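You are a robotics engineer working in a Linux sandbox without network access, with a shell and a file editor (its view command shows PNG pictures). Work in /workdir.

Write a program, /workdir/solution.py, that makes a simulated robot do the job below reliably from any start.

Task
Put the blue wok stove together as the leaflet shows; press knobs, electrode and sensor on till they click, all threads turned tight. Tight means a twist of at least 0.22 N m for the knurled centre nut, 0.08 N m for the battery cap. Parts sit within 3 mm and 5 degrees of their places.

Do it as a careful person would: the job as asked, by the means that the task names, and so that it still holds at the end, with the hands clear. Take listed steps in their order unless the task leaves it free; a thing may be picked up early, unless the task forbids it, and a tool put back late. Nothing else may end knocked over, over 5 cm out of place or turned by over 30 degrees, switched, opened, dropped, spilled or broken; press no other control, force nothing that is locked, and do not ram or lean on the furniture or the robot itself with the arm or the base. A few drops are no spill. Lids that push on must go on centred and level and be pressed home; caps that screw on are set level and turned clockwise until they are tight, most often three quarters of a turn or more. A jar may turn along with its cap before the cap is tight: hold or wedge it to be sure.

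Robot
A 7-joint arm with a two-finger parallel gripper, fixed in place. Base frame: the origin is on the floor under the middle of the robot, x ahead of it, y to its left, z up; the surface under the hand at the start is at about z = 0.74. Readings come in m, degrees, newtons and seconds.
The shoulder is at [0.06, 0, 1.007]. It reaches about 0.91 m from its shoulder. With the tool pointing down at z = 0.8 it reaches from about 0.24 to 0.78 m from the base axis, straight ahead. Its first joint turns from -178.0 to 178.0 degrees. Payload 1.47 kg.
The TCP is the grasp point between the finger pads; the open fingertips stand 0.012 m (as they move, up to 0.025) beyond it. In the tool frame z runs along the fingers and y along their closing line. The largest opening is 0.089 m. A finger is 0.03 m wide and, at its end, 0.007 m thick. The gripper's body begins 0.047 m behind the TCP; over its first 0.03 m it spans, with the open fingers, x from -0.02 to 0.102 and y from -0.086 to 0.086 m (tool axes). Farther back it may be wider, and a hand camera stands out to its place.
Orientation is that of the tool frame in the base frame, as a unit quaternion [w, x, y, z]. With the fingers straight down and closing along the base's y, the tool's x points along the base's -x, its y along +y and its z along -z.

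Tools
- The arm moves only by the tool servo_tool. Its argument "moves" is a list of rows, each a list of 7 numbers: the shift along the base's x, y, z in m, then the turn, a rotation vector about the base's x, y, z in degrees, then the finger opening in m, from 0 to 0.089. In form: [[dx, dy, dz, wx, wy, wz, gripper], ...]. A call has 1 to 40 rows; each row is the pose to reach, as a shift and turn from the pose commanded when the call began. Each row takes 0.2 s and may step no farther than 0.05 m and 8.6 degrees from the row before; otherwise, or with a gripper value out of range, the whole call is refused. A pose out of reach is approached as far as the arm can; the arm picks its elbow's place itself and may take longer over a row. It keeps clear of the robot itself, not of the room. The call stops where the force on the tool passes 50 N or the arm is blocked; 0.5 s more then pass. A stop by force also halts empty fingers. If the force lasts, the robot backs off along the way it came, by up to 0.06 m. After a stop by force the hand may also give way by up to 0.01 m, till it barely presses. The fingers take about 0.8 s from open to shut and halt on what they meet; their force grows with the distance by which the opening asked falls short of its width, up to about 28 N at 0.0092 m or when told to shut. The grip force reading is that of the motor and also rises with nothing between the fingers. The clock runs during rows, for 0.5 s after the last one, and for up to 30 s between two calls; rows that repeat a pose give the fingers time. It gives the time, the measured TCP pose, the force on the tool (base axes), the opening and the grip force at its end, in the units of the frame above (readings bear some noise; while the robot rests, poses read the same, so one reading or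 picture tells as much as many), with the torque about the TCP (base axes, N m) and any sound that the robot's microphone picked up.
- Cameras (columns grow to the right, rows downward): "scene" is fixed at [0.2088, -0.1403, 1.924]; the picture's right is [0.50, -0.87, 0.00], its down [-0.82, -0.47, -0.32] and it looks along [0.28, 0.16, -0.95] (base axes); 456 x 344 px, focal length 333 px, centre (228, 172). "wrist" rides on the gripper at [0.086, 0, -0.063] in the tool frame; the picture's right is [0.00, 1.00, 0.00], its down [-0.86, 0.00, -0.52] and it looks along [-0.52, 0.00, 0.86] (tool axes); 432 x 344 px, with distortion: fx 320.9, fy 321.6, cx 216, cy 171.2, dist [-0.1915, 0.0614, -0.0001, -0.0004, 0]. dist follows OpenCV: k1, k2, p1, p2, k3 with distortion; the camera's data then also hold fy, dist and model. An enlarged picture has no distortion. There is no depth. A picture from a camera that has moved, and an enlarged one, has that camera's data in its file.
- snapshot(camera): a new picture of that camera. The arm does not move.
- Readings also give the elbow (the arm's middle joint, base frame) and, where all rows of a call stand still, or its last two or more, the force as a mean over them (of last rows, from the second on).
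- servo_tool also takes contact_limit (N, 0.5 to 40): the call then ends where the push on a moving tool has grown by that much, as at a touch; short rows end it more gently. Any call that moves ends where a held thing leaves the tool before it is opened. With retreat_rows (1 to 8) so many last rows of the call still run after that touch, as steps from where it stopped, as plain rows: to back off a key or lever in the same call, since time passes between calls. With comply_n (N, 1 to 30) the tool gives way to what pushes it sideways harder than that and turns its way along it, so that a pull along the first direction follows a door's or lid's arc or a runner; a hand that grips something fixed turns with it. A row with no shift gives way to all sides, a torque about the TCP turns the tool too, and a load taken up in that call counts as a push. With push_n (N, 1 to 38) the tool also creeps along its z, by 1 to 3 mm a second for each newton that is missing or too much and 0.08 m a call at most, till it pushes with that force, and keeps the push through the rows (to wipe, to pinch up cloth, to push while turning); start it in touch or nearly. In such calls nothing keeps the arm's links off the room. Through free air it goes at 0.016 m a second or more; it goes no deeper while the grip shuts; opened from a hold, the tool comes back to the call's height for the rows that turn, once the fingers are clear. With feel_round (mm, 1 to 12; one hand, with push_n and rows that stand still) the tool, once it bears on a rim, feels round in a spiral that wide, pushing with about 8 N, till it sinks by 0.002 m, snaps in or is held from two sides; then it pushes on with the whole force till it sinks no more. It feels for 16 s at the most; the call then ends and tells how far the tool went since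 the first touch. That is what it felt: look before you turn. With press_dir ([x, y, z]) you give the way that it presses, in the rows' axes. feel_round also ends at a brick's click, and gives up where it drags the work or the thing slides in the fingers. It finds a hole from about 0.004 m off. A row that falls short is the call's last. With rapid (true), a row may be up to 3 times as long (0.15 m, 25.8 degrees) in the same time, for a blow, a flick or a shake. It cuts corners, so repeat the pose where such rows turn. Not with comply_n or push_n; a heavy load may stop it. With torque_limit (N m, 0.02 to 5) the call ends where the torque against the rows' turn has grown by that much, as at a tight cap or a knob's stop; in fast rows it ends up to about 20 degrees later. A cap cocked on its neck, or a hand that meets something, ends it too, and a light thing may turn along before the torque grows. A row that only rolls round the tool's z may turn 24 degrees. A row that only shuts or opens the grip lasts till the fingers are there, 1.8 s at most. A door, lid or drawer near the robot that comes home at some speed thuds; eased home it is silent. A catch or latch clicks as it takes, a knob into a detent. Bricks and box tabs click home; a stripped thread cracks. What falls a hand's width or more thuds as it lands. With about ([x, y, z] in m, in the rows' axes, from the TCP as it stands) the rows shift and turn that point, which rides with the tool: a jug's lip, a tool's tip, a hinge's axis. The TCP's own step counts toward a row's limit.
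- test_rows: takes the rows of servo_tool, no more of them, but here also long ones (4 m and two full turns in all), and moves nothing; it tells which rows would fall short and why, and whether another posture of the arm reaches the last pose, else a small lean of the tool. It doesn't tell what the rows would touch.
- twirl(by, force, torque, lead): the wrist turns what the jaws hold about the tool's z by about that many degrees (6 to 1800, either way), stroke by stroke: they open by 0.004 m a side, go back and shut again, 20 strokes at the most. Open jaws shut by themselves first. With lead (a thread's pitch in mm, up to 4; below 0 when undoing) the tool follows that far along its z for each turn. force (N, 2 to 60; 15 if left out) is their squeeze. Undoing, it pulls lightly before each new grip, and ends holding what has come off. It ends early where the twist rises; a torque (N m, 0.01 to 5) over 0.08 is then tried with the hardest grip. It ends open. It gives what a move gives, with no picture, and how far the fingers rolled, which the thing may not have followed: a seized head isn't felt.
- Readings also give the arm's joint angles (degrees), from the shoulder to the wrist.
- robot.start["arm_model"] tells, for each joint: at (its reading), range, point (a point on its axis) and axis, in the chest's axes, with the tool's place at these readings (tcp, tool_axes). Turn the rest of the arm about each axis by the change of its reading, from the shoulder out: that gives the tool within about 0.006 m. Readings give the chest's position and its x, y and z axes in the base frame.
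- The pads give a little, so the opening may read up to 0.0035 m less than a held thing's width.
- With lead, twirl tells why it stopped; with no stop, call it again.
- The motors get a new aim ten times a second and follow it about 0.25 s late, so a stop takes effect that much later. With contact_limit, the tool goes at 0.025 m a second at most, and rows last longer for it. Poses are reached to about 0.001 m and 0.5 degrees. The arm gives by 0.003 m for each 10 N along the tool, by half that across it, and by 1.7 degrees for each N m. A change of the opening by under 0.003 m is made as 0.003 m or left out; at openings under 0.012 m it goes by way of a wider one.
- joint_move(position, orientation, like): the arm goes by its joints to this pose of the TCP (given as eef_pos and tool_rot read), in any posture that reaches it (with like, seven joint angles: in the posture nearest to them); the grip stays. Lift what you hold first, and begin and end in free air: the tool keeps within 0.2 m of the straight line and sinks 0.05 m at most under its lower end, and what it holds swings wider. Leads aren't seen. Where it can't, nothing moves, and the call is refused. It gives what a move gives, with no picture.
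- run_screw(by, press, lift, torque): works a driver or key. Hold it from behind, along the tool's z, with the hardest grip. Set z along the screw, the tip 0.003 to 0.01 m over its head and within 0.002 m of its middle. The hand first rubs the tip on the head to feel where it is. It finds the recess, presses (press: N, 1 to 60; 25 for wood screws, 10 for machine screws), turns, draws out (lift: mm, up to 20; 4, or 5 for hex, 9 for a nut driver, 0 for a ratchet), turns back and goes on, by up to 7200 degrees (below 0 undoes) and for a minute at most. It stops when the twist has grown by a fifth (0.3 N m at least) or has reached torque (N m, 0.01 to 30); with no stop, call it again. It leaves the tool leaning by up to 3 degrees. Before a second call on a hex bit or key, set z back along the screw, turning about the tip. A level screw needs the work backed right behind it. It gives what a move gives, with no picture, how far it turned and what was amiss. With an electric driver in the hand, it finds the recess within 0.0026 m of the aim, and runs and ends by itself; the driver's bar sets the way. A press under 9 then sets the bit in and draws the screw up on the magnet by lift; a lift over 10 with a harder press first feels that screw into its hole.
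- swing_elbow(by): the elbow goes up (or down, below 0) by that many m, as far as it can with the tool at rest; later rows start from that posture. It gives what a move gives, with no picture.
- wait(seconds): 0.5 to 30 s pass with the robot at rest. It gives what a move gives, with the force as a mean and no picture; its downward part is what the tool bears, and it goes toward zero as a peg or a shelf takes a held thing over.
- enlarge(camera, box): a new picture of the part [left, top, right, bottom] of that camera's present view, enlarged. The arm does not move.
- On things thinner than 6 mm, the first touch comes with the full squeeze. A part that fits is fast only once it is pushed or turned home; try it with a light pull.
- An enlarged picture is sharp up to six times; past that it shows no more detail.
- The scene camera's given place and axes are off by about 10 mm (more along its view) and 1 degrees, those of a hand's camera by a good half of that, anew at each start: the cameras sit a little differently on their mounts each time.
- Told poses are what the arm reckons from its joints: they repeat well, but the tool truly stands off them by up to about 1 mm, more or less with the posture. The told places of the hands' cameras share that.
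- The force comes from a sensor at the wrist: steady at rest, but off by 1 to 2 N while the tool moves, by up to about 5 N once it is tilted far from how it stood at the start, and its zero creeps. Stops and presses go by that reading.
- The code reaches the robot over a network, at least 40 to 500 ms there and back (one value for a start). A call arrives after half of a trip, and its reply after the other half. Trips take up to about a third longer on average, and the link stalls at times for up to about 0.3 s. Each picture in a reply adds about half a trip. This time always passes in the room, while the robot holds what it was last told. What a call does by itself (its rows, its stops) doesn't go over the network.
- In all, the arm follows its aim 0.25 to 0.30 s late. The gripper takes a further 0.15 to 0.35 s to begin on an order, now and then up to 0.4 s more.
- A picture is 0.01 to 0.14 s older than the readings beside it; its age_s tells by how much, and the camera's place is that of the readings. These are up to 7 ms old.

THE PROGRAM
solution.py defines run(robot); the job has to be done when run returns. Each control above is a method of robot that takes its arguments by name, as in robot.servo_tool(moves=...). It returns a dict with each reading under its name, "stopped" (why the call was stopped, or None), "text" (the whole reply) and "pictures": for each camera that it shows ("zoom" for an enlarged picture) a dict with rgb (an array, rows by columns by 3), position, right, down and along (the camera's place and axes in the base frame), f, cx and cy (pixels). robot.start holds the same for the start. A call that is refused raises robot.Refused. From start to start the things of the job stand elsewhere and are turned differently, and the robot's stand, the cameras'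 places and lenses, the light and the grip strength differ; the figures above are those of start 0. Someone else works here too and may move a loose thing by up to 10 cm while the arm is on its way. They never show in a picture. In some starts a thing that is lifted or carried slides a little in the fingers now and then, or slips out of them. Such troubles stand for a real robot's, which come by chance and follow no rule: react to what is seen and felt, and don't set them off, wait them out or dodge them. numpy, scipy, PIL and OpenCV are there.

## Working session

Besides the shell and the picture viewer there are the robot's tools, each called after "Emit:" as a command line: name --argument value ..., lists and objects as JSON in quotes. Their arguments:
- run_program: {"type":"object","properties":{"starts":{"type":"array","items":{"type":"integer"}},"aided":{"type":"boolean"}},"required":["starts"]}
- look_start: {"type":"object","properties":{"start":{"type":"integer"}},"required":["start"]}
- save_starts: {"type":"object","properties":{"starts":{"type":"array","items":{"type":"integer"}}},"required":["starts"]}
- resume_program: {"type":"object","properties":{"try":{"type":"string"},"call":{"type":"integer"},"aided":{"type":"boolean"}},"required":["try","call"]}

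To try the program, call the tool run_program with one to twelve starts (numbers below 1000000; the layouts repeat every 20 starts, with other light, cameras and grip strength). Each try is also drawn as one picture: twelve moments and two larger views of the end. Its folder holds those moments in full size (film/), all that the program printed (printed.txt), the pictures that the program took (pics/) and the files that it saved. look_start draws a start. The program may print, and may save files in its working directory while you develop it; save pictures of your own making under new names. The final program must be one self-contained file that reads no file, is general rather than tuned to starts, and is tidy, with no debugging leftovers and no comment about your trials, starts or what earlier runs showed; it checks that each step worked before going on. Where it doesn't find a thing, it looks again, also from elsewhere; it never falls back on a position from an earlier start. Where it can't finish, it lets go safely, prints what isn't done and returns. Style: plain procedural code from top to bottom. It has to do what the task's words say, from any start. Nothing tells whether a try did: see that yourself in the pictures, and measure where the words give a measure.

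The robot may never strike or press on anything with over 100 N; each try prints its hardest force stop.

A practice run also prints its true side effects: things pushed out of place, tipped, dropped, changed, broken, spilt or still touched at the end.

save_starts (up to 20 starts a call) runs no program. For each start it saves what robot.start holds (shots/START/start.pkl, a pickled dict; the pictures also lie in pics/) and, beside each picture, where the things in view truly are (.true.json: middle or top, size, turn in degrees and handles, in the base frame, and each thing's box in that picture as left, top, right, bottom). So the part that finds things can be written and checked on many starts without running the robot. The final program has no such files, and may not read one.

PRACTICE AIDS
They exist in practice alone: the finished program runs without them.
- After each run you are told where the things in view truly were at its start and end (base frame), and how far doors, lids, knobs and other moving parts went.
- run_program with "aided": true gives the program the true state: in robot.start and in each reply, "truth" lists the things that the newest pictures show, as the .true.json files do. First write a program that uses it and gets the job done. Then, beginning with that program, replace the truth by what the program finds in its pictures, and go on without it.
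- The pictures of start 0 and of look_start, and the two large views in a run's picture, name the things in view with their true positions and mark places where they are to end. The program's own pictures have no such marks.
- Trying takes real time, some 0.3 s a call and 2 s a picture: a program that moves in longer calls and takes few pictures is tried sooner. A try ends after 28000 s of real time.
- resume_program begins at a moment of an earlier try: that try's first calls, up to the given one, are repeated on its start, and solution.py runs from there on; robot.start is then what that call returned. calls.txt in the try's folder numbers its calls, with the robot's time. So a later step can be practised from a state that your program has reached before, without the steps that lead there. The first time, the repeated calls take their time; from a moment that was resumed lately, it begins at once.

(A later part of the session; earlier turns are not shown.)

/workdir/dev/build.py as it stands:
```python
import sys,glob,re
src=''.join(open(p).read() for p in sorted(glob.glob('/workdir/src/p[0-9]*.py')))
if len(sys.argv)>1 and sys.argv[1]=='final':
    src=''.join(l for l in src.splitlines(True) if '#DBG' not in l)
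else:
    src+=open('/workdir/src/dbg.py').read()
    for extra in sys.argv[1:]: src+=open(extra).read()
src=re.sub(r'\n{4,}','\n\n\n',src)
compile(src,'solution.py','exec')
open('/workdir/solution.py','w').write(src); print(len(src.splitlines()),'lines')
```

Emit:
run_program --starts '[0,1,2,13,10,19,5,7]' --aided true

```text
start 0: the program ran to its end; ended at 900 s after 449 calls; force stops 0; side effects: none; picture: runs/034_start0/film.png
truly, at the start (base frame, m): wok stove body middle [0.534, 0.03, 0.792], turned -90.0 degrees; drip pan middle [0.425, 0.277, 0.749], turned -9.0 degrees; air collar middle [0.546, 0.216, 0.749], turned -117.0 degrees; burner body middle [0.652, -0.185, 0.754], turned -91.0 degrees; large flame ring middle [0.417, 0.441, 0.753], turned 102.0 degrees; small flame ring middle [0.668, 0.218, 0.75], turned -83.0 degrees; burner cap middle [0.45, -0.138, 0.748], turned 16.0 degrees; wind shield middle [0.689, 0.395, 0.77], turned 23.0 degrees; igniter battery middle [0.553, -0.138, 0.765], turned -33.0 degrees; pan support middle [0.644, -0.34, 0.803], turned -15.0 degrees; pan support middle [0.635, -0.375, 0.803], turned -15.0 degrees; pan support middle [0.625, -0.409, 0.803], turned -15.0 degrees; pan support middle [0.616, -0.444, 0.803], turned -15.0 degrees; knurled centre nut middle [0.543, -0.247, 0.75], turned -177.0 degrees; battery cap middle [0.523, -0.339, 0.757], turned 107.0 degrees; valve knob middle [0.346, -0.223, 0.751], turned 158.0 degrees
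truly, at the end (base frame, m): wok stove body middle [0.534, 0.03, 0.792], turned -90.0 degrees; drip pan middle [0.425, 0.277, 0.749], turned -9.0 degrees; air collar middle [0.546, 0.216, 0.749], turned -117.0 degrees; burner body middle [0.652, -0.185, 0.754], turned -91.0 degrees; large flame ring middle [0.417, 0.441, 0.753], turned 102.0 degrees; small flame ring middle [0.668, 0.218, 0.75], turned -83.0 degrees; burner cap middle [0.45, -0.138, 0.748], turned 16.0 degrees; wind shield middle [0.559, 0.03, 0.81], turned -1.0 degrees; igniter battery middle [0.553, -0.138, 0.765], turned -33.0 degrees; pan support middle [0.628, 0.098, 0.831], turned 45.0 degrees; pan support middle [0.629, -0.038, 0.831], turned -45.0 degrees; pan support middle [0.492, 0.098, 0.831], turned 135.0 degrees; pan support middle [0.492, -0.038, 0.831], turned -135.0 degrees; knurled centre nut middle [0.543, -0.247, 0.75], turned -177.0 degrees; spark electrode middle [0.45, -0.269, 0.776], turned -86.0 degrees; flame sensor middle [0.454, -0.319, 0.776], turned -86.0 degrees

start 1: the program ran to its end; ended at 793 s after 398 calls; force stops 0; side effects: none; picture: runs/034_start1/film.png
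truly, at the start (base frame, m): wok stove body middle [0.502, -0.011, 0.792], turned -89.0 degrees; drip pan middle [0.414, 0.239, 0.749], turned -100.0 degrees; air collar middle [0.583, 0.144, 0.749], turned -2.0 degrees; burner body middle [0.563, -0.237, 0.754], turned -75.0 degrees; large flame ring middle [0.416, 0.408, 0.753], turned -91.0 degrees; small flame ring middle [0.71, 0.167, 0.75], turned -104.0 degrees; burner cap middle [0.567, -0.475, 0.748], turned -67.0 degrees; wind shield middle [0.617, 0.33, 0.77], turned -90.0 degrees; igniter battery middle [0.586, -0.39, 0.765], turned 166.0 degrees; pan support middle [0.759, -0.366, 0.803], turned -28.0 degrees; pan support middle [0.742, -0.398, 0.803], turned -28.0 degrees; pan support middle [0.725, -0.43, 0.803], turned -28.0 degrees; pan support middle [0.708, -0.462, 0.803], turned -28.0 degrees; knurled centre nut middle [0.355, -0.34, 0.75], turned -165.0 degrees; spark electrode middle [0.419, -0.323, 0.776], turned -77.0 degrees; battery cap middle [0.538, -0.345, 0.757], turned -7.0 degrees
truly, at the end (base frame, m): wok stove body middle [0.502, -0.011, 0.792], turned -89.0 degrees; drip pan middle [0.409, 0.241, 0.749], turned -99.0 degrees; air collar middle [0.583, 0.144, 0.749], turned -2.0 degrees; burner body middle [0.563, -0.237, 0.754], turned -75.0 degrees; large flame ring middle [0.416, 0.408, 0.753], turned -91.0 degrees; small flame ring middle [0.71, 0.167, 0.75], turned -104.0 degrees; burner cap middle [0.567, -0.475, 0.748], turned -67.0 degrees; wind shield middle [0.528, -0.012, 0.81], turned -133.0 degrees; igniter battery middle [0.586, -0.39, 0.765], turned 166.0 degrees; pan support middle [0.595, 0.059, 0.831], turned 46.0 degrees; pan support middle [0.598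, -0.079, 0.831], turned -44.0 degrees; pan support middle [0.479, 0.144, 0.766], turned 176.0 degrees; pan support middle [0.461, -0.08, 0.831], turned -134.0 degrees; knurled centre nut middle [0.355, -0.34, 0.75], turned -165.0 degrees; spark electrode middle [0.419, -0.323, 0.776], turned -77.0 degrees; battery cap middle [0.538, -0.345, 0.757], turned -7.0 degrees

start 2: the program ran to its end; ended at 766 s after 481 calls; force stops 0; side effects: none; picture: runs/034_start2/film.png
truly, at the start (base frame, m): wok stove body middle [0.45, -0.35, 0.792], turned -139.0 degrees; drip pan middle [0.512, -0.09, 0.749], turned -141.0 degrees; air collar middle [0.649, -0.3, 0.749], turned 51.0 degrees; burner body middle [0.347, -0.573, 0.754], turned -136.0 degrees; large flame ring middle [0.688, 0.072, 0.753], turned 36.0 degrees; small flame ring middle [0.593, -0.227, 0.75], turned -141.0 degrees; burner cap middle [0.128, -0.535, 0.748], turned 72.0 degrees; wind shield middle [0.757, -0.146, 0.77], turned 54.0 degrees; pan support middle [0.319, -0.68, 0.803], turned -45.0 degrees; pan support middle [0.294, -0.705, 0.803], turned -45.0 degrees; pan support middle [0.268, -0.731, 0.803], turned -45.0 degrees; pan support middle [0.242, -0.756, 0.803], turned -45.0 degrees; knurled centre nut middle [0.034, -0.578, 0.75], turned 23.0 degrees; battery cap middle [0.154, -0.665, 0.757], turned -58.0 degrees; valve knob middle [0.066, -0.438, 0.751], turned -68.0 degrees; valve knob middle [0.361, -0.103, 0.751], turned 167.0 degrees
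truly, at the end (base frame, m): wok stove body middle [0.45, -0.35, 0.792], turned -139.0 degrees; drip pan middle [0.512, -0.09, 0.749], turned -141.0 degrees; air collar middle [0.649, -0.3, 0.749], turned 51.0 degrees; burner body middle [0.347, -0.573, 0.754], turned -136.0 degrees; large flame ring middle [0.688, 0.072, 0.753], turned 36.0 degrees; small flame ring middle [0.593, -0.227, 0.75], turned -141.0 degrees; burner cap middle [0.128, -0.535, 0.748], turned 72.0 degrees; wind shield middle [0.467, -0.371, 0.81], turned 4.0 degrees; pan support middle [0.565, -0.377, 0.831], turned -4.0 degrees; pan support middle [0.46, -0.467, 0.831], turned -94.0 degrees; pan support middle [0.474, -0.274, 0.831], turned 86.0 degrees; pan support middle [0.37, -0.362, 0.831], turned 176.0 degrees; knurled centre nut middle [0.034, -0.578, 0.75], turned 23.0 degrees; spark electrode middle [0.214, -0.385, 0.776], turned -134.0 degrees; flame sensor middle [0.18, -0.421, 0.776], turned -134.0 degrees; battery cap middle [0.154, -0.665, 0.757], turned -58.0 degrees

start 13: the program ran to its end; ended at 388 s after 227 calls; force stops 0; side effects: none; picture: runs/034_start13/film.png
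truly, at the start (base frame, m): wok stove body middle [0.5, 0.043, 0.792], turned -92.0 degrees; drip pan middle [0.401, 0.283, 0.749], turned -97.0 degrees; air collar middle [0.507, 0.259, 0.749], turned -89.0 degrees; burner body middle [0.565, -0.172, 0.754], turned -6.0 degrees; large flame ring middle [0.353, 0.445, 0.753], turned -81.0 degrees; small flame ring middle [0.602, 0.25, 0.75], turned -48.0 degrees; burner cap middle [0.409, -0.158, 0.748], turned 75.0 degrees; wind shield middle [0.674, 0.466, 0.77], turned -29.0 degrees; pan support middle [0.706, -0.295, 0.803], turned -31.0 degrees; pan support middle [0.687, -0.326, 0.803], turned -31.0 degrees; pan support middle [0.669, -0.357, 0.803], turned -31.0 degrees; pan support middle [0.65, -0.388, 0.803], turned -31.0 degrees; knurled centre nut middle [0.278, -0.013, 0.75], turned -73.0 degrees; spark electrode middle [0.409, -0.246, 0.776], turned -88.0 degrees; flame sensor middle [0.411, -0.296, 0.776], turned -88.0 degrees; battery cap middle [0.334, -0.307, 0.757], turned 87.0 degrees
truly, at the end (base frame, m): wok stove body middle [0.5, 0.043, 0.792], turned -92.0 degrees; drip pan middle [0.401, 0.283, 0.749], turned -97.0 degrees; air collar middle [0.507, 0.259, 0.749], turned -89.0 degrees; burner body middle [0.565, -0.172, 0.754], turned -6.0 degrees; large flame ring middle [0.353, 0.445, 0.753], turned -81.0 degrees; small flame ring middle [0.602, 0.25, 0.75], turned -48.0 degrees; burner cap middle [0.409, -0.158, 0.748], turned 75.0 degrees; wind shield middle [0.527, 0.04, 0.81], turned -42.0 degrees; pan support middle [0.457, -0.023, 0.831], turned -137.0 degrees; pan support middle [0.541, 0.442, 0.743], turned 124.0 degrees; pan support middle [0.64, 0.333, 0.743], turned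 61.0 degrees; pan support middle [0.592, -0.03, 0.831], turned -47.0 degrees; knurled centre nut middle [0.278, -0.013, 0.75], turned -73.0 degrees; spark electrode middle [0.409, -0.246, 0.776], turned -88.0 degrees; flame sensor middle [0.411, -0.296, 0.776], turned -88.0 degrees; battery cap middle [0.334, -0.307, 0.757], turned 87.0 degrees

start 10: the program ran to its end; ended at 560 s after 329 calls; force stops 0; side effects: none; picture: runs/034_start10/film.png
truly, at the start (base frame, m): wok stove body middle [0.478, 0.135, 0.792], turned -91.0 degrees; drip pan middle [0.425, 0.374, 0.749], turned -112.0 degrees; air collar middle [0.342, 0.494, 0.749], turned 2.0 degrees; burner body middle [0.536, -0.076, 0.754], turned -92.0 degrees; large flame ring middle [0.387, 0.635, 0.753], turned -86.0 degrees; small flame ring middle [0.606, 0.317, 0.75], turned -42.0 degrees; burner cap middle [0.399, -0.031, 0.748], turned 17.0 degrees; wind shield middle [0.718, 0.52, 0.77], turned -136.0 degrees; pan support middle [0.693, -0.202, 0.803], turned -22.0 degrees; pan support middle [0.679, -0.235, 0.803], turned -22.0 degrees; pan support middle [0.665, -0.268, 0.803], turned -22.0 degrees; pan support middle [0.652, -0.302, 0.803], turned -22.0 degrees; knurled centre nut middle [0.418, -0.287, 0.75], turned -164.0 degrees; battery cap middle [0.296, -0.053, 0.757], turned 115.0 degrees; valve knob middle [0.428, -0.12, 0.751], turned 160.0 degrees; valve knob middle [0.385, -0.191, 0.751], turned -167.0 degrees
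truly, at the end (base frame, m): wok stove body middle [0.478, 0.135, 0.792], turned -91.0 degrees; drip pan middle [0.425, 0.374, 0.749], turned -112.0 degrees; air collar middle [0.342, 0.494, 0.749], turned 2.0 degrees; burner body middle [0.536, -0.076, 0.754], turned -92.0 degrees; large flame ring middle [0.387, 0.635, 0.753], turned -86.0 degrees; small flame ring middle [0.606, 0.317, 0.75], turned -42.0 degrees; burner cap middle [0.399, -0.031, 0.748], turned 17.0 degrees; wind shield middle [0.503, 0.135, 0.81], turned -103.0 degrees; pan support middle [0.693, -0.202, 0.803], turned -23.0 degrees; pan support middle [0.571, 0.064, 0.831], turned -46.0 degrees; pan support middle [0.575, 0.201, 0.831], turned 44.0 degrees; pan support middle [0.64, 0.412, 0.791], turned 124.0 degrees; knurled centre nut middle [0.418, -0.287, 0.75], turned -164.0 degrees; battery cap middle [0.296, -0.053, 0.757], turned 115.0 degrees; valve knob middle [0.428, -0.12, 0.751], turned 160.0 degrees; valve knob middle [0.385, -0.191, 0.751], turned -167.0 degrees

start 19: the program ran to its end; ended at 847 s after 529 calls; force stops 0; side effects: none; picture: runs/034_start19/film.png
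truly, at the start (base frame, m): wok stove body middle [0.493, 0.095, 0.792], turned 86.0 degrees; drip pan middle [0.423, 0.366, 0.749], turned -19.0 degrees; air collar middle [0.563, 0.306, 0.749], turned -118.0 degrees; burner body middle [0.681, -0.162, 0.754], turned -99.0 degrees; large flame ring middle [0.402, 0.561, 0.753], turned -146.0 degrees; small flame ring middle [0.671, 0.27, 0.75], turned 97.0 degrees; burner cap middle [0.563, -0.091, 0.748], turned 79.0 degrees; wind shield middle [0.651, 0.481, 0.77], turned -168.0 degrees; igniter battery middle [0.74, -0.354, 0.765], turned 161.0 degrees; pan support middle [0.625, -0.262, 0.803], turned -2.0 degrees; pan support middle [0.623, -0.298, 0.803], turned -2.0 degrees; pan support middle [0.622, -0.334, 0.803], turned -2.0 degrees; pan support middle [0.621, -0.37, 0.803], turned -2.0 degrees; knurled centre nut middle [0.426, -0.075, 0.75], turned 138.0 degrees; battery cap middle [0.623, -0.47, 0.757], turned 0.0 degrees; valve knob middle [0.493, -0.131, 0.751], turned 132.0 degrees
truly, at the end (base frame, m): wok stove body middle [0.493, 0.095, 0.792], turned 86.0 degrees; drip pan middle [0.423, 0.366, 0.749], turned -19.0 degrees; air collar middle [0.563, 0.306, 0.749], turned -118.0 degrees; burner body middle [0.681, -0.162, 0.754], turned -99.0 degrees; large flame ring middle [0.402, 0.561, 0.753], turned -146.0 degrees; small flame ring middle [0.671, 0.27, 0.75], turned 97.0 degrees; burner cap middle [0.563, -0.091, 0.748], turned 79.0 degrees; wind shield middle [0.466, 0.098, 0.81], turned -142.0 degrees; igniter battery middle [0.74, -0.354, 0.765], turned 161.0 degrees; pan support middle [0.501, 0.122, 0.817], turned -80.0 degrees; pan support middle [0.403, 0.17, 0.831],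 turned 131.0 degrees; pan support middle [0.53, 0.024, 0.831], turned -49.0 degrees; pan support middle [0.54, 0.161, 0.831], turned 41.0 degrees; knurled centre nut middle [0.426, -0.075, 0.75], turned 138.0 degrees; spark electrode middle [0.379, -0.213, 0.776], turned -91.0 degrees; flame sensor middle [0.378, -0.263, 0.776], turned -91.0 degrees

start 5: the program ran to its end; ended at 971 s after 470 calls; force stops 0; side effects: none; picture: runs/034_start5/film.png
truly, at the start (base frame, m): wok stove body middle [0.484, 0.03, 0.792], turned -90.0 degrees; drip pan middle [0.363, 0.255, 0.749], turned -87.0 degrees; air collar middle [0.492, 0.243, 0.749], turned 53.0 degrees; burner body middle [0.564, -0.192, 0.754], turned -166.0 degrees; large flame ring middle [0.352, 0.486, 0.753], turned 96.0 degrees; small flame ring middle [0.558, 0.259, 0.75], turned 92.0 degrees; burner cap middle [0.44, -0.153, 0.748], turned -173.0 degrees; wind shield middle [0.601, 0.478, 0.77], turned 120.0 degrees; igniter battery middle [0.773, -0.303, 0.765], turned 152.0 degrees; pan support middle [0.546, -0.355, 0.803], turned -8.0 degrees; pan support middle [0.541, -0.391, 0.803], turned -8.0 degrees; pan support middle [0.536, -0.426, 0.803], turned -8.0 degrees; pan support middle [0.531, -0.462, 0.803], turned -8.0 degrees; knurled centre nut middle [0.407, -0.422, 0.75], turned 28.0 degrees; spark electrode middle [0.4, -0.265, 0.776], turned -90.0 degrees; flame sensor middle [0.4, -0.315, 0.776], turned -90.0 degrees
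truly, at the end (base frame, m): wok stove body middle [0.484, 0.03, 0.792], turned -90.0 degrees; drip pan middle [0.363, 0.255, 0.749], turned -87.0 degrees; air collar middle [0.492, 0.243, 0.749], turned 53.0 degrees; burner body middle [0.564, -0.192, 0.754], turned -166.0 degrees; large flame ring middle [0.352, 0.486, 0.753], turned 96.0 degrees; small flame ring middle [0.558, 0.259, 0.75], turned 92.0 degrees; burner cap middle [0.44, -0.153, 0.748], turned -173.0 degrees; wind shield middle [0.51, 0.029, 0.81], turned 74.0 degrees; igniter battery middle [0.773, -0.303, 0.765], turned 152.0 degrees; pan support middle [0.579, 0.098, 0.831], turned 45.0 degrees; pan support middle [0.579, -0.039, 0.831], turned -45.0 degrees; pan support middle [0.442, 0.098, 0.831], turned 135.0 degrees; pan support middle [0.441, -0.039, 0.831], turned -135.0 degrees; knurled centre nut middle [0.407, -0.422, 0.75], turned 28.0 degrees; spark electrode middle [0.4, -0.265, 0.776], turned -90.0 degrees; flame sensor middle [0.4, -0.315, 0.776], turned -90.0 degrees

start 7: the program ran to its end; ended at 646 s after 427 calls; force stops 0; side effects: none; picture: runs/034_start7/film.png
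truly, at the start (base frame, m): wok stove body middle [0.455, 0.032, 0.792], turned -89.0 degrees; drip pan middle [0.344, 0.257, 0.749], turned -102.0 degrees; air collar middle [0.52, 0.2, 0.749], turned 27.0 degrees; burner body middle [0.552, -0.195, 0.754], turned -78.0 degrees; large flame ring middle [0.357, 0.502, 0.753], turned -164.0 degrees; small flame ring middle [0.664, 0.215, 0.75], turned 6.0 degrees; wind shield middle [0.557, 0.417, 0.77], turned -96.0 degrees; igniter battery middle [0.712, -0.352, 0.765], turned -124.0 degrees; pan support middle [0.555, -0.35, 0.803], turned 18.0 degrees; pan support middle [0.566, -0.384, 0.803], turned 18.0 degrees; pan support middle [0.577, -0.418, 0.803], turned 18.0 degrees; pan support middle [0.589, -0.453, 0.803], turned 18.0 degrees; spark electrode middle [0.421, -0.219, 0.776], turned -94.0 degrees; flame sensor middle [0.417, -0.269, 0.776], turned -94.0 degrees; valve knob middle [0.355, -0.141, 0.751], turned 37.0 degrees; valve knob middle [0.43, -0.156, 0.751], turned -70.0 degrees
truly, at the end (base frame, m): wok stove body middle [0.455, 0.032, 0.792], turned -89.0 degrees; drip pan middle [0.344, 0.257, 0.749], turned -102.0 degrees; air collar middle [0.52, 0.2, 0.749], turned 27.0 degrees; burner body middle [0.552, -0.195, 0.754], turned -78.0 degrees; large flame ring middle [0.357, 0.502, 0.753], turned -164.0 degrees; small flame ring middle [0.664, 0.215, 0.75], turned 6.0 degrees; burner cap middle [0.446, -0.413, 0.748], turned -136.0 degrees; wind shield middle [0.481, 0.033, 0.81], turned -146.0 degrees; igniter battery middle [0.712, -0.352, 0.765], turned -124.0 degrees; pan support middle [0.548, 0.102, 0.831], turned 46.0 degrees; pan support middle [0.55, -0.035, 0.831],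 turned -44.0 degrees; pan support middle [0.476, -0.117, 0.763], turned -101.0 degrees; pan support middle [0.588, -0.452, 0.803], turned 18.0 degrees; knurled centre nut middle [0.377, -0.435, 0.75], turned 126.0 degrees; battery cap middle [0.333, -0.361, 0.757], turned 79.0 degrees; valve knob middle [0.355, -0.141, 0.751], turned 37.0 degrees
```

```bash
cd /workdir && for s in 1 13 10 19 7; do echo "#### $s"; grep -v "^ *stove\|hover\|down \|shut\|travel\|  view\|calibrated\|held \[\|slide \[\|  side \|  found\|  last\|plan " runs/034_start$s/trace.txt | awk '/^== support 1/{f=1} f' | awk '!/toppled\?/ || ($(NF-1)>0.45)' | sed 's/\[(array.*//; s/TRUE.*//' | cut -c1-130 | uniq | head -40; done 2>&1
```

```text
#### 1
== support 1 116.5
  LOST support 1 [578.04 297.62 746.55] 
  toppled? support 1 [618.19 317.01] -2 0.69 0.5
  STAND UP (90, array([701.46, 274.62]), 15, 6.2) -33
  STAND UP (0, array([606.75,  73.68]), 57, 8.2) 179
  lowered [0. 0. 0.] [2.11 0.6 ] -4.5 [ 0.8 -0.8 -1.8]
  ended [-2.18  1.86 -0.11] 1.2 0.74 
  STRAIGHTENED [ 0.95 -0.06 -0.06  0.04 -0.06  0.18] [ 0.1 -0.5  0.6]
  ended [-0.44  0.44 -0.06] 0.4 0.72 
== support 2 300.1
  lowered [-1.  0.  0.] [0.6  0.09] 3.7 [-1.3  1.3  0.4]
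   NOT ARRIVED [-0.33  0.48  0.16 -0.51  0.03  0.44] [36.9, 26.1, -52.0, 93.9, 21.3, 70.2, -65.1]
  ended [-1.53  1.58 -0.96] 3.2 0.75 
  FAKED TILT False
  STRAIGHTENED [ 0.35  0.04  0.61 -0.26  0.01  0.03] [-0.3  0.4  0.6]
  ended [ 0.31 -0.4  -0.02] 0.3 0.74 
== support 3 380.4
  LOST support 3 [485.31 295.04 745.95] 
  toppled? support 3 [492.5  338.03] 31 0.66 0.5
  STAND UP (90, array([711.41, 256.57]), 15, 6.6) -5
  STAND UP (0, array([445.56,  70.63]), 57, 8.3) 158
   NOT ARRIVED [ 10.52   8.99 -93.63   4.16  24.28  11.74] [-6.9, 47.8, 54.1, 61.6, 143.5, -95.0, -175.1]
  EASE DOWN 20.0
   NOT ARRIVED [ 56.11   6.65 -15.99   3.35  24.49  11.49] [-7.8, 46.2, 54.6, 63.4, 143.7, -94.7, -175.0]
  LOST fallen support [400.41  23.03 691.87] []
  toppled? support 3 [ 272.88 -321.47] 11 0.55 0.5
  STAND UP (90, array([ 483.82, -560.63]), 15, 3.5) 74
  LOST fallen support [ 219.27 -314.88  743.  ] []
  toppled? support 3 [440.81 132.95] -97 0.6 0.5
  toppled? support 3 [475.58 140.81] -97 0.65 0.6
  STAND UP None -123
FAILED support 3
== support 4 623.5
   NOT ARRIVED [ 1.25 -1.25 -1.   -0.12  0.2   0.09] [-20.3, 50.8, -27.1, 50.5, 21.0, 82.6, -103.3]
  LOST support 4 [449.51 -90.3  815.59] 
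  toppled? support 4 [440.48 132.35] -97 0.6 0.5
  toppled? support 4 [475.18 140.28] -97 0.65 0.6
  STAND UP None -123
FAILED support 4
END 790.9 cpu 198
#### 13
== support 1 96.7
  LOST support 1 [620.27 366.71 748.44] 
  toppled? support 1 [640.39 331.84] -30 0.61 0.5
  STAND UP None -64
FAILED support 1
== support 2 138.1
  lowered [-1.  0.  0.] [ 3.15 -0.17] 5.7 [ 2.6 -1.4 -2.4]
  ended [-1.22  1.63 -0.88] 2.7 0.74 
  FAKED TILT False
  STRAIGHTENED [ 0.2  -0.3   0.58 -0.1  -0.18 -0.03] [0.1 0.7 0.2]
  ended [ 0.13 -0.24 -0.02] 0.4 0.71 
== support 3 226.9
  LOST support 3 [506.01 434.19 745.03] 
  toppled? support 3 [540.69 439.64] 33 0.54 0.5
  toppled? support 3 [640.21 331.93] -29 0.64 0.54
  STAND UP None -64
FAILED support 3
== support 4 271.5
  LOST support 4 [441.89 -38.05 815.43] 
  toppled? support 4 [639.91 330.91] -30 0.65 0.5
  STAND UP None -64
FAILED support 4
END 387.4 cpu 122
#### 10
== support 1 103.4
   NOT ARRIVED [ -6.99 -40.93   0.12  -0.15  -0.05  -0.31] [47.2, 70.1, -8.0, 19.8, 7.5, 90.2, -82.4]
  LOST support 1 [600.2  560.88 747.25] 
  toppled? support 1 [584.45 523.05] -144 0.69 0.5
  STAND UP (0, array([587.08, 212.49]), 57, 12.1) 171
  lowered [0. 0. 0.] [ 1.95 -0.56] -3.9 [ 0.1 -0.2 -1.4]
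  ended [-2.48  2.16 -0.11] 1.3 0.8 
  STRAIGHTENED [ 0.61  0.2   0.05  0.15  0.16 -0.21] [0.1 0.1 0. ]
  ended [ 0.26 -0.34 -0.07] 0.4 0.73 
== support 2 230.1
  lowered [-1.  0.  0.] [-2.17 -0.56] 29.1 [0.1 0.2 0.4]
  lowered [-4.  0.  0.] [-1.96 -0.57] 29.5 [ 0.4 -0.1  0.4]
  lowered [2. 0. 0.] [-0.46 -0.49] 13.9 [ 0.7 -0.7 -0.3]
  ended [ 0.18 -0.54 -0.05] 0.3 0.74 
  FAKED TILT True
  ended [0.03 0.05 0.02] 0.3 0.71 
  STRAIGHTENED [-0.11 -0.01 -0.18 -0.02 -0.03  0.15] [0.1 0.1 0.1]
  ended [-0.22 -0.4  -0.03] 0.2 0.74 
== support 3 322.1
   NOT ARRIVED [ -2.04 -50.78   0.44  -0.01  -0.26   0.  ] [33.7, 69.8, 14.6, 20.9, -13.9, 90.0, -84.8]
  LOST support 3 [630.42 425.76 793.39] 
STOP support 3
END 543.3 cpu 201
#### 19
== support 1 95.4
  LOST support 1 [ 471.38 -272.65  747.82] 
  toppled? support 1 [ 501.86 -295.58] -13 0.71 0.5
  STAND UP None 21
FAILED support 1
== support 2 133.7
  lowered [-1.  0.  0.] [-0.51  0.24] 3.3 [ 1.  -0.9 -0.5]
  ended [ 1.57 -1.74 -1.04] 3.4 0.76 
  FAKED TILT False
  STRAIGHTENED [ 0.28 -0.32  0.52 -0.06 -0.21 -0.08] [0.1 0.1 0. ]
  ended [-0.28  0.06 -0.08] 0.3 0.73 
== support 3 222.4
  LOST support 3 [ 561.7  -165.91  747.73] 
  MOVED electrode 0.2
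  toppled? support 3 [ 501.42 -295.12] -13 0.75 0.5
  toppled? support 3 [ 552.96 -139.66] 159 0.72 0.75
  STAND UP (90, array([684.31, 517.05]), 15, 6.8) 21
  LOST fallen support [ 456.09 -267.27  743.  ] []
  toppled? support 3 [ 453.28 -304.45] -13 0.74 0.5
  toppled? support 3 [ 553.22 -139.46] 159 0.74 0.74
  STAND UP (0, array([ 639.87, -262.97]), 45, 3.8) 177
  lowered [0. 0. 0.] [-14.1    0.81] 19.7 [-1.3  1.1 -1.3]
  lowered [0. 0. 0.] [-14.17   1.14] 19.4 [-1.2  0.8 -1.2]
  lowered [ 0.  -1.3  0. ] [ 0.67 -0.09] -0.7 [-0.9  1.  -1.6]
  lowered [-1.  0.  0.] [0.88 0.34] -0.3 [0.4 0.  0.2]
  ended [-0.56  0.21 -0.01] 0.1 0.75 
== support 4 412.4
  LOST support 4 [551.55 170.56 813.44] 
  toppled? support 4 [ 453.42 -304.53] -14 0.68 0.5
  STAND UP (90, array([684.31, 517.05]), 15, 6.9) 25
  STAND UP (0, array([ 639.87, -262.97]), 45, 3.6) -158
  lowered [0. 0. 0.] [-14.77   0.91] 20.6 [-1.1  0.9 -1.7]
  lowered [0. 0. 0.] [0.2  0.55] -0.7 [-1.1  0.9 -1.5]
   NOT ARRIVED [  6.06   1.6  -19.54  -0.71   1.57   0.14] [-32.8, 15.8, 56.9, 107.5, -15.0, 62.8, -11.2]
  fast after 15.6 [ 0.1  0.5 -1.6]
  STOVE AGAIN [-0.28 -0.37 -0.1 ] 0.5284500884040522
  LOST support 4 [558.75 176.46 862.08] 
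  ended [-0.07  0.58 -0.22] 1.1 0.66 
  STRAIGHTENED [-0.27  0.08  0.11 -0.04  0.12  0.19] [ 0.2  0.1 -0.3]
  ended [-0.54  0.04 -0.04] 0.5 0.74 
#### 7
== support 1 99.8
  LOST support 1 [571.91 355.4  746.85] 
  toppled? support 1 [535.5  378.33] 103 0.76 0.5
  STAND UP (90, array([600.62, 434.5 ]), 15, 3.5) 70
  STAND UP (0, array([ 570.89, -345.61]), 45, 3.6) 179
   HEARD ['heard: thud']
   stopped: stopped in row 4: the held thing left the tool; the commanded pose is now the measured one [-1.4  1.3 -0.5]
   INTERRUPTED [ 287.95  227.42 -542.59    6.78   70.61   66.24] 0.0
  LOST fallen support [ 641.25  356.86 1007.28] []
  toppled? support 1 [467.97 477.7 ] 141 0.75 0.5
  STAND UP (90, array([600.62, 434.5 ]), 15, 3.3) 96
  STAND UP (0, array([ 570.89, -345.61]), 45, 3.6) 179
   stopped: stopped in row 6: the held thing left the tool; the commanded pose is now the measured one [-1.9  2.  -0.8]
  LOST fallen support [600.52 434.36 768.45] []
  toppled? support 1 [572.75 386.79] -139 0.75 0.5
  STAND UP (0, array([ 570.89, -345.61]), 45, 3.7) -177
  lowered [0. 0. 0.] [-0.4   0.17] 0.2 [ 0.5  0.7 -0.3]
  lowered [-1.  0.  0.] [0.45 0.08] -0.3 [-0.2  0.3  0.4]
  ended [-0.24 -0.73 -0.1 ] 0.9 0.75 
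== support 2 372.4
  lowered [-1.  0.  0.] [-0.44  0.31] 4.0 [-0.3  0.7  0.5]
  ended [-1.32  1.75 -1.18] 3.7 0.75 
  FAKED TILT False
  STRAIGHTENED [ 0.44 -0.37  0.76 -0.09  0.11  0.47] [-0.9  0.5  3.7]
  ended [ 0.24  0.01 -0.01] 0.3 0.75 
== support 3 437.7
  LOST support 3 [ 503.59 -131.83  747.15] 
  toppled? support 3 [222.42  53.42] -11 0.47 0.5
STOP support 3
END 631.5 cpu 234
```

```bash
cd /workdir && python3 dev/build.py tmp/exp4.py
```

```text
2142 lines
```

Emit:
run_program --starts '[3,4,8,11,16]' --aided true

```text
start 3: the program ran to its end; ended at 459 s after 272 calls; force stops 0; side effects: none; picture: runs/035_start3/film.png
truly, at the start (base frame, m): wok stove body middle [0.524, 0.022, 0.792], turned -91.0 degrees; drip pan middle [0.426, 0.228, 0.749], turned -90.0 degrees; air collar middle [0.536, 0.182, 0.749], turned -29.0 degrees; burner body middle [0.602, -0.19, 0.754], turned -79.0 degrees; large flame ring middle [0.399, 0.415, 0.753], turned 73.0 degrees; small flame ring middle [0.745, 0.196, 0.75], turned -65.0 degrees; burner cap middle [0.793, -0.224, 0.748], turned 2.0 degrees; wind shield middle [0.635, 0.384, 0.77], turned 161.0 degrees; igniter battery middle [0.743, -0.274, 0.765], turned -174.0 degrees; pan support middle [0.618, -0.294, 0.803], turned -2.0 degrees; pan support middle [0.617, -0.33, 0.803], turned -2.0 degrees; pan support middle [0.616, -0.366, 0.803], turned -2.0 degrees; pan support middle [0.614, -0.402, 0.803], turned -2.0 degrees; knurled centre nut middle [0.367, -0.155, 0.75], turned 8.0 degrees; battery cap middle [0.554, -0.524, 0.757], turned 15.0 degrees; valve knob middle [0.376, -0.215, 0.751], turned -8.0 degrees
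truly, at the end (base frame, m): wok stove body middle [0.524, 0.022, 0.792], turned -91.0 degrees; drip pan middle [0.426, 0.228, 0.749], turned -90.0 degrees; air collar middle [0.536, 0.182, 0.749], turned -29.0 degrees; burner body middle [0.602, -0.19, 0.754], turned -79.0 degrees; large flame ring middle [0.399, 0.415, 0.753], turned 73.0 degrees; small flame ring middle [0.745, 0.196, 0.75], turned -65.0 degrees; burner cap middle [0.793, -0.224, 0.748], turned 2.0 degrees; wind shield middle [0.635, 0.384, 0.77], turned 161.0 degrees; igniter battery middle [0.757, -0.237, 0.747], turned 158.0 degrees; pan support middle [0.618, -0.294, 0.803], turned -2.0 degrees; pan support middle [0.617, -0.33, 0.803], turned -2.0 degrees; pan support middle [0.616, -0.366, 0.803], turned -2.0 degrees; pan support middle [0.614, -0.402, 0.803], turned -2.0 degrees; knurled centre nut middle [0.367, -0.155, 0.75], turned 8.0 degrees; spark electrode middle [0.552, 0.1, 0.82], turned -61.0 degrees; flame sensor middle [0.549, -0.056, 0.82], turned -19.0 degrees

start 4: the program ran to its end; ended at 377 s after 282 calls; force stops 0; side effects: none; picture: runs/035_start4/film.png
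truly, at the start (base frame, m): wok stove body middle [0.401, -0.296, 0.792], turned -133.0 degrees; drip pan middle [0.466, -0.056, 0.749], turned 129.0 degrees; air collar middle [0.563, -0.211, 0.749], turned 122.0 degrees; burner body middle [0.266, -0.464, 0.754], turned 138.0 degrees; large flame ring middle [0.655, 0.13, 0.753], turned -60.0 degrees; small flame ring middle [0.643, -0.094, 0.75], turned 38.0 degrees; burner cap middle [0.36, -0.541, 0.748], turned 32.0 degrees; wind shield middle [0.835, -0.169, 0.77], turned -48.0 degrees; igniter battery middle [0.331, -0.689, 0.765], turned 9.0 degrees; pan support middle [0.219, -0.564, 0.803], turned -47.0 degrees; pan support middle [0.193, -0.589, 0.803], turned -47.0 degrees; pan support middle [0.166, -0.613, 0.803], turned -47.0 degrees; pan support middle [0.14, -0.638, 0.803], turned -47.0 degrees; knurled centre nut middle [0.084, -0.552, 0.75], turned 108.0 degrees; battery cap middle [0.227, -0.36, 0.757], turned 9.0 degrees; valve knob middle [0.327, -0.075, 0.751], turned 39.0 degrees
truly, at the end (base frame, m): wok stove body middle [0.401, -0.296, 0.792], turned -133.0 degrees; drip pan middle [0.466, -0.056, 0.749], turned 129.0 degrees; air collar middle [0.563, -0.211, 0.749], turned 122.0 degrees; burner body middle [0.266, -0.464, 0.754], turned 138.0 degrees; large flame ring middle [0.655, 0.13, 0.753], turned -60.0 degrees; small flame ring middle [0.643, -0.094, 0.75], turned 38.0 degrees; burner cap middle [0.36, -0.541, 0.748], turned 32.0 degrees; wind shield middle [0.835, -0.169, 0.77], turned -48.0 degrees; igniter battery middle [0.248, -0.271, 0.805], turned 21.0 degrees; pan support middle [0.219, -0.564, 0.803], turned -47.0 degrees; pan support middle [0.193, -0.589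, 0.803], turned -47.0 degrees; pan support middle [0.166, -0.613, 0.803], turned -47.0 degrees; pan support middle [0.14, -0.638, 0.803], turned -47.0 degrees; knurled centre nut middle [0.084, -0.552, 0.75], turned 108.0 degrees; spark electrode middle [0.473, -0.257, 0.82], turned -78.0 degrees; flame sensor middle [0.368, -0.371, 0.82], turned -80.0 degrees

start 8: the program ran to its end; ended at 582 s after 311 calls; force stops 0; side effects: none; picture: runs/035_start8/film.png
truly, at the start (base frame, m): wok stove body middle [0.399, -0.286, 0.792], turned -135.0 degrees; drip pan middle [0.507, -0.081, 0.749], turned -139.0 degrees; air collar middle [0.489, 0.051, 0.749], turned 135.0 degrees; burner body middle [0.307, -0.49, 0.754], turned -143.0 degrees; large flame ring middle [0.616, 0.126, 0.753], turned -93.0 degrees; small flame ring middle [0.573, -0.22, 0.75], turned -132.0 degrees; burner cap middle [0.324, -0.714, 0.748], turned 167.0 degrees; wind shield middle [0.77, -0.128, 0.77], turned 31.0 degrees; igniter battery middle [0.14, -0.351, 0.765], turned -67.0 degrees; pan support middle [0.2, -0.546, 0.803], turned -38.0 degrees; pan support middle [0.178, -0.574, 0.803], turned -38.0 degrees; pan support middle [0.156, -0.602, 0.803], turned -38.0 degrees; pan support middle [0.134, -0.631, 0.803], turned -38.0 degrees; knurled centre nut middle [0.022, -0.671, 0.75], turned -115.0 degrees; spark electrode middle [0.053, -0.43, 0.776], turned -98.0 degrees; flame sensor middle [0.046, -0.479, 0.776], turned -98.0 degrees
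truly, at the end (base frame, m): wok stove body middle [0.399, -0.286, 0.792], turned -135.0 degrees; drip pan middle [0.507, -0.081, 0.749], turned -139.0 degrees; air collar middle [0.489, 0.051, 0.749], turned 135.0 degrees; burner body middle [0.307, -0.49, 0.754], turned -143.0 degrees; large flame ring middle [0.616, 0.126, 0.753], turned -93.0 degrees; small flame ring middle [0.573, -0.22, 0.75], turned -132.0 degrees; burner cap middle [0.324, -0.714, 0.748], turned 167.0 degrees; wind shield middle [0.77, -0.128, 0.77], turned 31.0 degrees; igniter battery middle [0.247, -0.256, 0.805], turned 159.0 degrees; pan support middle [0.2, -0.546, 0.803], turned -38.0 degrees; pan support middle [0.178, -0.574, 0.803], turned -38.0 degrees; pan support middle [0.156, -0.602, 0.803], turned -38.0 degrees; pan support middle [0.134, -0.631, 0.803], turned -38.0 degrees; knurled centre nut middle [0.022, -0.671, 0.75], turned -115.0 degrees; spark electrode middle [0.472, -0.249, 0.82], turned -80.0 degrees; flame sensor middle [0.352, -0.426, 0.747], turned -119.0 degrees

start 11: the program ran to its end; ended at 528 s after 281 calls; force stops 0; side effects: none; picture: runs/035_start11/film.png
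truly, at the start (base frame, m): wok stove body middle [0.434, -0.321, 0.792], turned -135.0 degrees; drip pan middle [0.527, -0.113, 0.749], turned -140.0 degrees; air collar middle [0.413, -0.082, 0.749], turned 131.0 degrees; burner body middle [0.399, -0.714, 0.754], turned -40.0 degrees; large flame ring middle [0.654, 0.116, 0.753], turned 38.0 degrees; small flame ring middle [0.613, -0.213, 0.75], turned -140.0 degrees; burner cap middle [0.256, -0.381, 0.748], turned -104.0 degrees; wind shield middle [0.787, -0.15, 0.77], turned -132.0 degrees; pan support middle [0.258, -0.612, 0.803], turned -45.0 degrees; pan support middle [0.232, -0.638, 0.803], turned -45.0 degrees; pan support middle [0.207, -0.663, 0.803], turned -45.0 degrees; pan support middle [0.181, -0.689, 0.803], turned -45.0 degrees; knurled centre nut middle [0.127, -0.756, 0.75], turned 39.0 degrees; battery cap middle [0.176, -0.495, 0.757], turned 81.0 degrees; valve knob middle [0.356, -0.554, 0.751], turned -140.0 degrees; valve knob middle [0.282, -0.536, 0.751], turned 107.0 degrees
truly, at the end (base frame, m): wok stove body middle [0.434, -0.321, 0.792], turned -135.0 degrees; drip pan middle [0.527, -0.113, 0.749], turned -140.0 degrees; air collar middle [0.413, -0.082, 0.749], turned 131.0 degrees; burner body middle [0.399, -0.714, 0.754], turned -40.0 degrees; large flame ring middle [0.654, 0.116, 0.753], turned 38.0 degrees; small flame ring middle [0.613, -0.213, 0.75], turned -140.0 degrees; burner cap middle [0.256, -0.381, 0.748], turned -104.0 degrees; wind shield middle [0.787, -0.15, 0.77], turned -132.0 degrees; igniter battery middle [0.282, -0.29, 0.805], turned -38.0 degrees; pan support middle [0.258, -0.612, 0.803], turned -45.0 degrees; pan support middle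 [0.232, -0.638, 0.803], turned -45.0 degrees; pan support middle [0.207, -0.663, 0.803], turned -45.0 degrees; pan support middle [0.181, -0.689, 0.803], turned -45.0 degrees; knurled centre nut middle [0.127, -0.756, 0.75], turned 39.0 degrees; spark electrode middle [0.508, -0.284, 0.82], turned -40.0 degrees; flame sensor middle [0.398, -0.394, 0.82], turned -75.0 degrees

start 16: the program ran to its end; ended at 511 s after 349 calls; force stops 0; side effects: none; picture: runs/035_start16/film.png
truly, at the start (base frame, m): wok stove body middle [0.475, -0.275, 0.792], turned -135.0 degrees; drip pan middle [0.557, 0.008, 0.749], turned 112.0 degrees; air collar middle [0.358, -0.093, 0.749], turned -124.0 degrees; burner body middle [0.36, -0.469, 0.754], turned -164.0 degrees; large flame ring middle [0.713, 0.148, 0.753], turned -55.0 degrees; small flame ring middle [0.686, -0.223, 0.75], turned -129.0 degrees; burner cap middle [0.081, -0.635, 0.748], turned -128.0 degrees; wind shield middle [0.813, -0.108, 0.77], turned 154.0 degrees; igniter battery middle [0.287, -0.35, 0.765], turned 0.0 degrees; pan support middle [0.273, -0.543, 0.803], turned -48.0 degrees; pan support middle [0.246, -0.567, 0.803], turned -48.0 degrees; pan support middle [0.219, -0.591, 0.803], turned -48.0 degrees; pan support middle [0.193, -0.615, 0.803], turned -48.0 degrees; knurled centre nut middle [0.214, -0.732, 0.75], turned 68.0 degrees; spark electrode middle [0.166, -0.396, 0.776], turned -123.0 degrees; flame sensor middle [0.139, -0.438, 0.776], turned -123.0 degrees
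truly, at the end (base frame, m): wok stove body middle [0.475, -0.275, 0.792], turned -135.0 degrees; drip pan middle [0.557, 0.008, 0.749], turned 112.0 degrees; air collar middle [0.358, -0.093, 0.749], turned -124.0 degrees; burner body middle [0.36, -0.469, 0.754], turned -164.0 degrees; large flame ring middle [0.713, 0.148, 0.753], turned -55.0 degrees; small flame ring middle [0.686, -0.223, 0.75], turned -129.0 degrees; burner cap middle [0.081, -0.635, 0.748], turned -128.0 degrees; wind shield middle [0.813, -0.108, 0.77], turned 154.0 degrees; igniter battery middle [0.323, -0.245, 0.805], turned 74.0 degrees; pan support middle [0.273, -0.543, 0.803], turned -48.0 degrees; pan support middle [0.246, -0.567, 0.803], turned -48.0 degrees; pan support middle [0.219, -0.591, 0.803], turned -48.0 degrees; pan support middle [0.193, -0.615, 0.803], turned -48.0 degrees; knurled centre nut middle [0.214, -0.732, 0.75], turned 68.0 degrees; spark electrode middle [0.549, -0.238, 0.82], turned 12.0 degrees; flame sensor middle [0.438, -0.349, 0.82], turned -74.0 degrees
```

```bash
cd /workdir && for s in 3 8; do echo "#### $s"; grep -v "^ *stove\|travel\|  view\|calibrated\|held \[\|slide \[\|  side \|  found\|  last\|plan " runs/035_start$s/trace.txt | awk '/^== /{f=1} f' | awk '!/toppled\?/ || ($(NF-1)>0.3)' | sed 's/TRUE.*//' | cut -c1-150 | uniq | head -64; done 2>&1
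```

```text
#### 3
== battery 44.2
  hover [0.62 0.4  0.  ] 0.78 
  down [ 0.95 -0.5   0.1  -0.07 -0.    0.43] [ 0.4 -0.1  0.1]
  shut 13.9 [0.4 0.3 0.2]
  LOST battery [ 743.26 -273.46  802.9 ] [(array([ 757., -237.,    7.]), 'tilt', 90)]
  toppled? battery [ 751.83 -251.68] -112 0.41 0.35
  toppled? battery [ 760.14 -229.88] 71 0.33 0.41
  STAND UP None -93
FAILED battery
== sensor 96.8
  hover [ 0.48 -0.23  0.  ] 0.69 
  down [-0.03  0.32 -0.07  0.03 -0.25  0.14] [-0.2 -0.3  0.1]
  shut 12.7 [ 0.1 -0.4  0. ]
  LOST sensor [ 395.32 -300.72  770.96] [(array([ 415., -288.,    7.]), 'tilt', 90)]
  toppled? sensor [ 416.34 -287.47] 47 0.53 0.35
  STAND UP (90, array([ 462.37, -260.92]), 15, 4.9) 89
  hover [ 0.   -0.03 -0.  ] 0.51 
  down [-0.66 -0.58  0.64 -0.04 -0.02 -0.36] [-0.1  0.   0.2]
  shut 12.7 [-0.1 -0.1  0.1]
  STAND UP (0, array([548.8 , -56.26]), 51, 3.5) -159
  hover [ 0.   -0.52 -0.  ] 0.46 
  down [ 0.13 -0.69  0.23 -0.17  0.02  0.04] [-0.2  0.3  0.1]
  shut 12.7 [-0.4  0.4  0.1]
  lowered [0. 0. 0.] [-0.52 -0.27] 0.9 [-0.2 -0.1  1.5]
  hover [-0.81  0.12  0.  ] 0.5 
  down [ 0.17 -0.09  1.01  0.12  0.11  0.03] [ 0.3 -0.1  0.1]
  shut 12.7 [ 0.1 -0.1  0.1]
  lowered [0. 0. 0.] [0.64 0.32] 10.0 [-0.6 -0.1  1.9]
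  lowered [0. 0. 0.] [ 0.12 -0.16] 9.7 [-0.8  0.1  0.4]
  lowered [-1.3  0.1  0. ] [-0.17 -0.01] -0.7 [-0.1  0.2  0.3]
   HEARD ['heard: snap']
  pushed 25 93.0 [ 6.   0.1 -8.4]
== electrode 275.9
  hover [ 0.47 -0.21  0.  ] 0.6 
  down [-0.03  0.52  0.61  0.18  0.19  0.18] [ 0.  -0.2  0. ]
  shut 12.7 [-0.1 -0.2 -0.1]
  LOST electrode [ 438.36 -235.11  770.58] [(array([ 432., -244.,    7.]), 'tilt', 90)]
  MOVED battery 0.21
  toppled? electrode [311.9   62.11] 89 0.37 0.35
  STAND UP (90, array([564.73, 268.14]), 15, 4.2) 81
  hover [0.   3.36 0.  ] 0.2 
  LOST electrode [311.38  34.12 746.5 ] [(array([ 432., -244.,    7.]), 'tilt', 90)]
  MOVED battery 0.08
  toppled? electrode [ 432.39 -245.17] -120 0.57 0.35
  STAND UP (90, array([ 442.4, -286.8]), 15, 3.9) -90
  hover [-0. -1.  0.] 0.59 
  down [ 0.25 -0.16  0.19 -0.21  0.43 -0.1 ] [0.4 0.4 0.1]
  shut 12.7 [0.3 0.2 0.3]
  STAND UP (0, array([551.33,  99.72]), 57, 3.0) -180
  hover [0.   0.27 0.  ] 0.6 
  down [ 0.26 -0.81 -0.93 -0.31 -0.06  0.11] [-0.1  0.2  0.1]
  shut 12.7 [-0.1  0.4  0.2]
  lowered [0. 0. 0.] [-0.07 -0.07] 0.1 [-0.4 -0.3  1.4]
  hover [-0.8  -0.29 -0.  ] 0.57 
  down [-0.3   0.45 -0.49 -0.17  0.44 -0.06] [0.  0.1 0.1]
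  shut 12.7 [ 0.1  0.1 -0.1]
  lowered [0. 0. 0.] [ 0.57 -0.26] -0.3 [-0.1  0.   0.9]
   HEARD ['heard: snap']
  pushed 25 99.7 [0.6 0.7 0.5]
END 459.2 cpu 66
#### 8
== battery 50.2
  hover [ 0.61 -0.39  0.  ] 0.81 
  down [ 0.03 -0.03  0.11  0.07  0.09 -0.21] [-0.3 -0.1  0. ]
  shut 13.9 [-0.3 -0.1  0.1]
  LOST battery [ 139.9 -351.8  804.9] [(array([ 159., -375.,    7.]), 'tilt', 90)]
  toppled? battery [ 157.99 -374.54] -51 0.61 0.35
  STAND UP (90, array([ 226.25, -453.67]), 15, 10.2) 26
  hover [-0.   -0.03  0.  ] 0.52 
  down [ 0.12  0.53  0.07 -0.02 -0.11  0.24] [-0.3  0.  -0.2]
  shut 13.9 [-0.2  0.1 -0.2]
  STAND UP (0, array([ 210., -420.]), 45, 4.0) -159
  hover [ 0.    0.63 -0.  ] 0.48 
  down [-0.3   0.04  0.76 -0.09 -0.12 -0.1 ] [-0.6 -0.5 -0.2]
  shut 13.9 [-0.3 -0.7 -0.2]
   NOT ARRIVED [ -37.12   -2.68  -28.97  -14.08   39.98 -134.9 ] [-176.0, -12.3, 86.3, 144.7, -96.9, -21.0, 87.8]
  EASE DOWN 13.899999999999999
  LOST battery [ 209.33 -420.2   739.91] [(array([ 198., -430.,    7.]), 'tilt', 90)]
  toppled? battery [ 197.53 -431.09] 109 0.53 0.44
  STAND UP (0, array([ 210., -420.]), 51, 4.1) -178
  hover [ 0.   -0.49  0.  ] 0.51 
  down [-0.04 -0.23 -0.14  0.19 -0.21 -0.34] [ 0.2 -0.6 -0.7]
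  shut 13.9 [ 0.  -0.8 -0.5]
  hover [-0.76 -0.49 -0.  ] 0.83 
  down [-0.51  0.73  0.3   0.22  0.28  0.33] [-0.5  0.  -0.2]
  shut 13.9 [-0.7  0.1 -0.2]
  lowered [0. 0. 0.] [0.27 0.22] 0.3 [-0.8  0.4  0.8]
  ended [ 0.15 -0.4  -0.01] 0.8 0.62 
== sensor 281.2
  hover [-0.15 -0.58 -0.  ] 0.72 
  down [ 0.02 -0.05  0.39  0.16 -0.    0.05] [-0.6  0.  -0.1]
  shut 12.7 [-0.7 -0.1 -0.1]
  LOST sensor [ 249.22 -420.43  770.63] [(array([ 233., -397.,    7.]), 'tilt', 90)]
  toppled? sensor [ 231.96 -397.18] 174 0.47 0.35
  STAND UP (90, array([ 219.42, -446.37]), 15, 4.1) -122
  hover [ 0.  -0.2  0. ] 0.6 
  down [ 0.5   0.18 -0.32 -0.07 -0.03 -0.06] [-0.5 -0.3  0. ]
  shut 12.7 [-0.4 -0.3  0.1]
  STAND UP (0, array([ 361.78, -359.35]), 51, 3.2) -180
  hover [ 0.   -1.46  0.  ] 0.51 
  down [ 0.01 -0.35  0.02  0.12 -0.2   0.05] [ 0.  -0.6 -0.6]
  shut 12.7 [ 0.  -0.6 -0.6]
  lowered [0. 0. 0.] [ 2.02 -0.1 ] -4.1 [-0.3  0.1 -0.3]
  hover [-3.8   2.55  0.  ] 0.11 
  LOST sensor [ 361.78 -359.35  793.8 ] [(array([ 352., -426.,    7.]), 'tilt', 90)]
  toppled? sensor [ 352.28 -426.43] -28 0.36 0.35
  STAND UP None 29
FAILED sensor
== electrode 411.4
  hover [-0.56 -0.81 -0.  ] 0.67 
  down [ 0.15 -0.64 -0.32 -0.16  0.   -0.44] [-0.3 -0.2 -0.1]
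  shut 12.7 [-0.4 -0.1 -0.1]
  LOST electrode [ 172.94 -434.59  769.73] [(array([ 180., -427.,    7.]), 'tilt', 90)]
  toppled? electrode [ 179.93 -426.94] 25 0.66 0.35
  STAND UP (90, array([ 219.42, -446.37]), 30, 6.2) 103
  hover [ 0.   -0.72  0.  ] 0.7 
  down [-0.61 -0.55 -0.11  0.    0.09 -0.08] [-0.5 -0.2  0.6]
  shut 12.7 [-0.4 -0.2  0.6]
  STAND UP (0, array([ 472.07, -249.02]), 51, 3.2) -180
  hover [0.   1.07 0.  ] 0.59 
  down [-0.33 -0.18  0.43 -0.17 -0.04 -0.14] [ 0.1 -0.8 -0.4]
  shut 12.7 [ 0.3 -0.9 -0.3]
  lowered [0. 0. 0.] [-0.26  0.19] 0.6 [-0.4  0.1  0.4]
  hover [-0.64 -0.35 -0.  ] 0.55 
  down [-0.37 -0.39  0.    0.    0.    0.28] [-0.4 -0.3  0. ]
```

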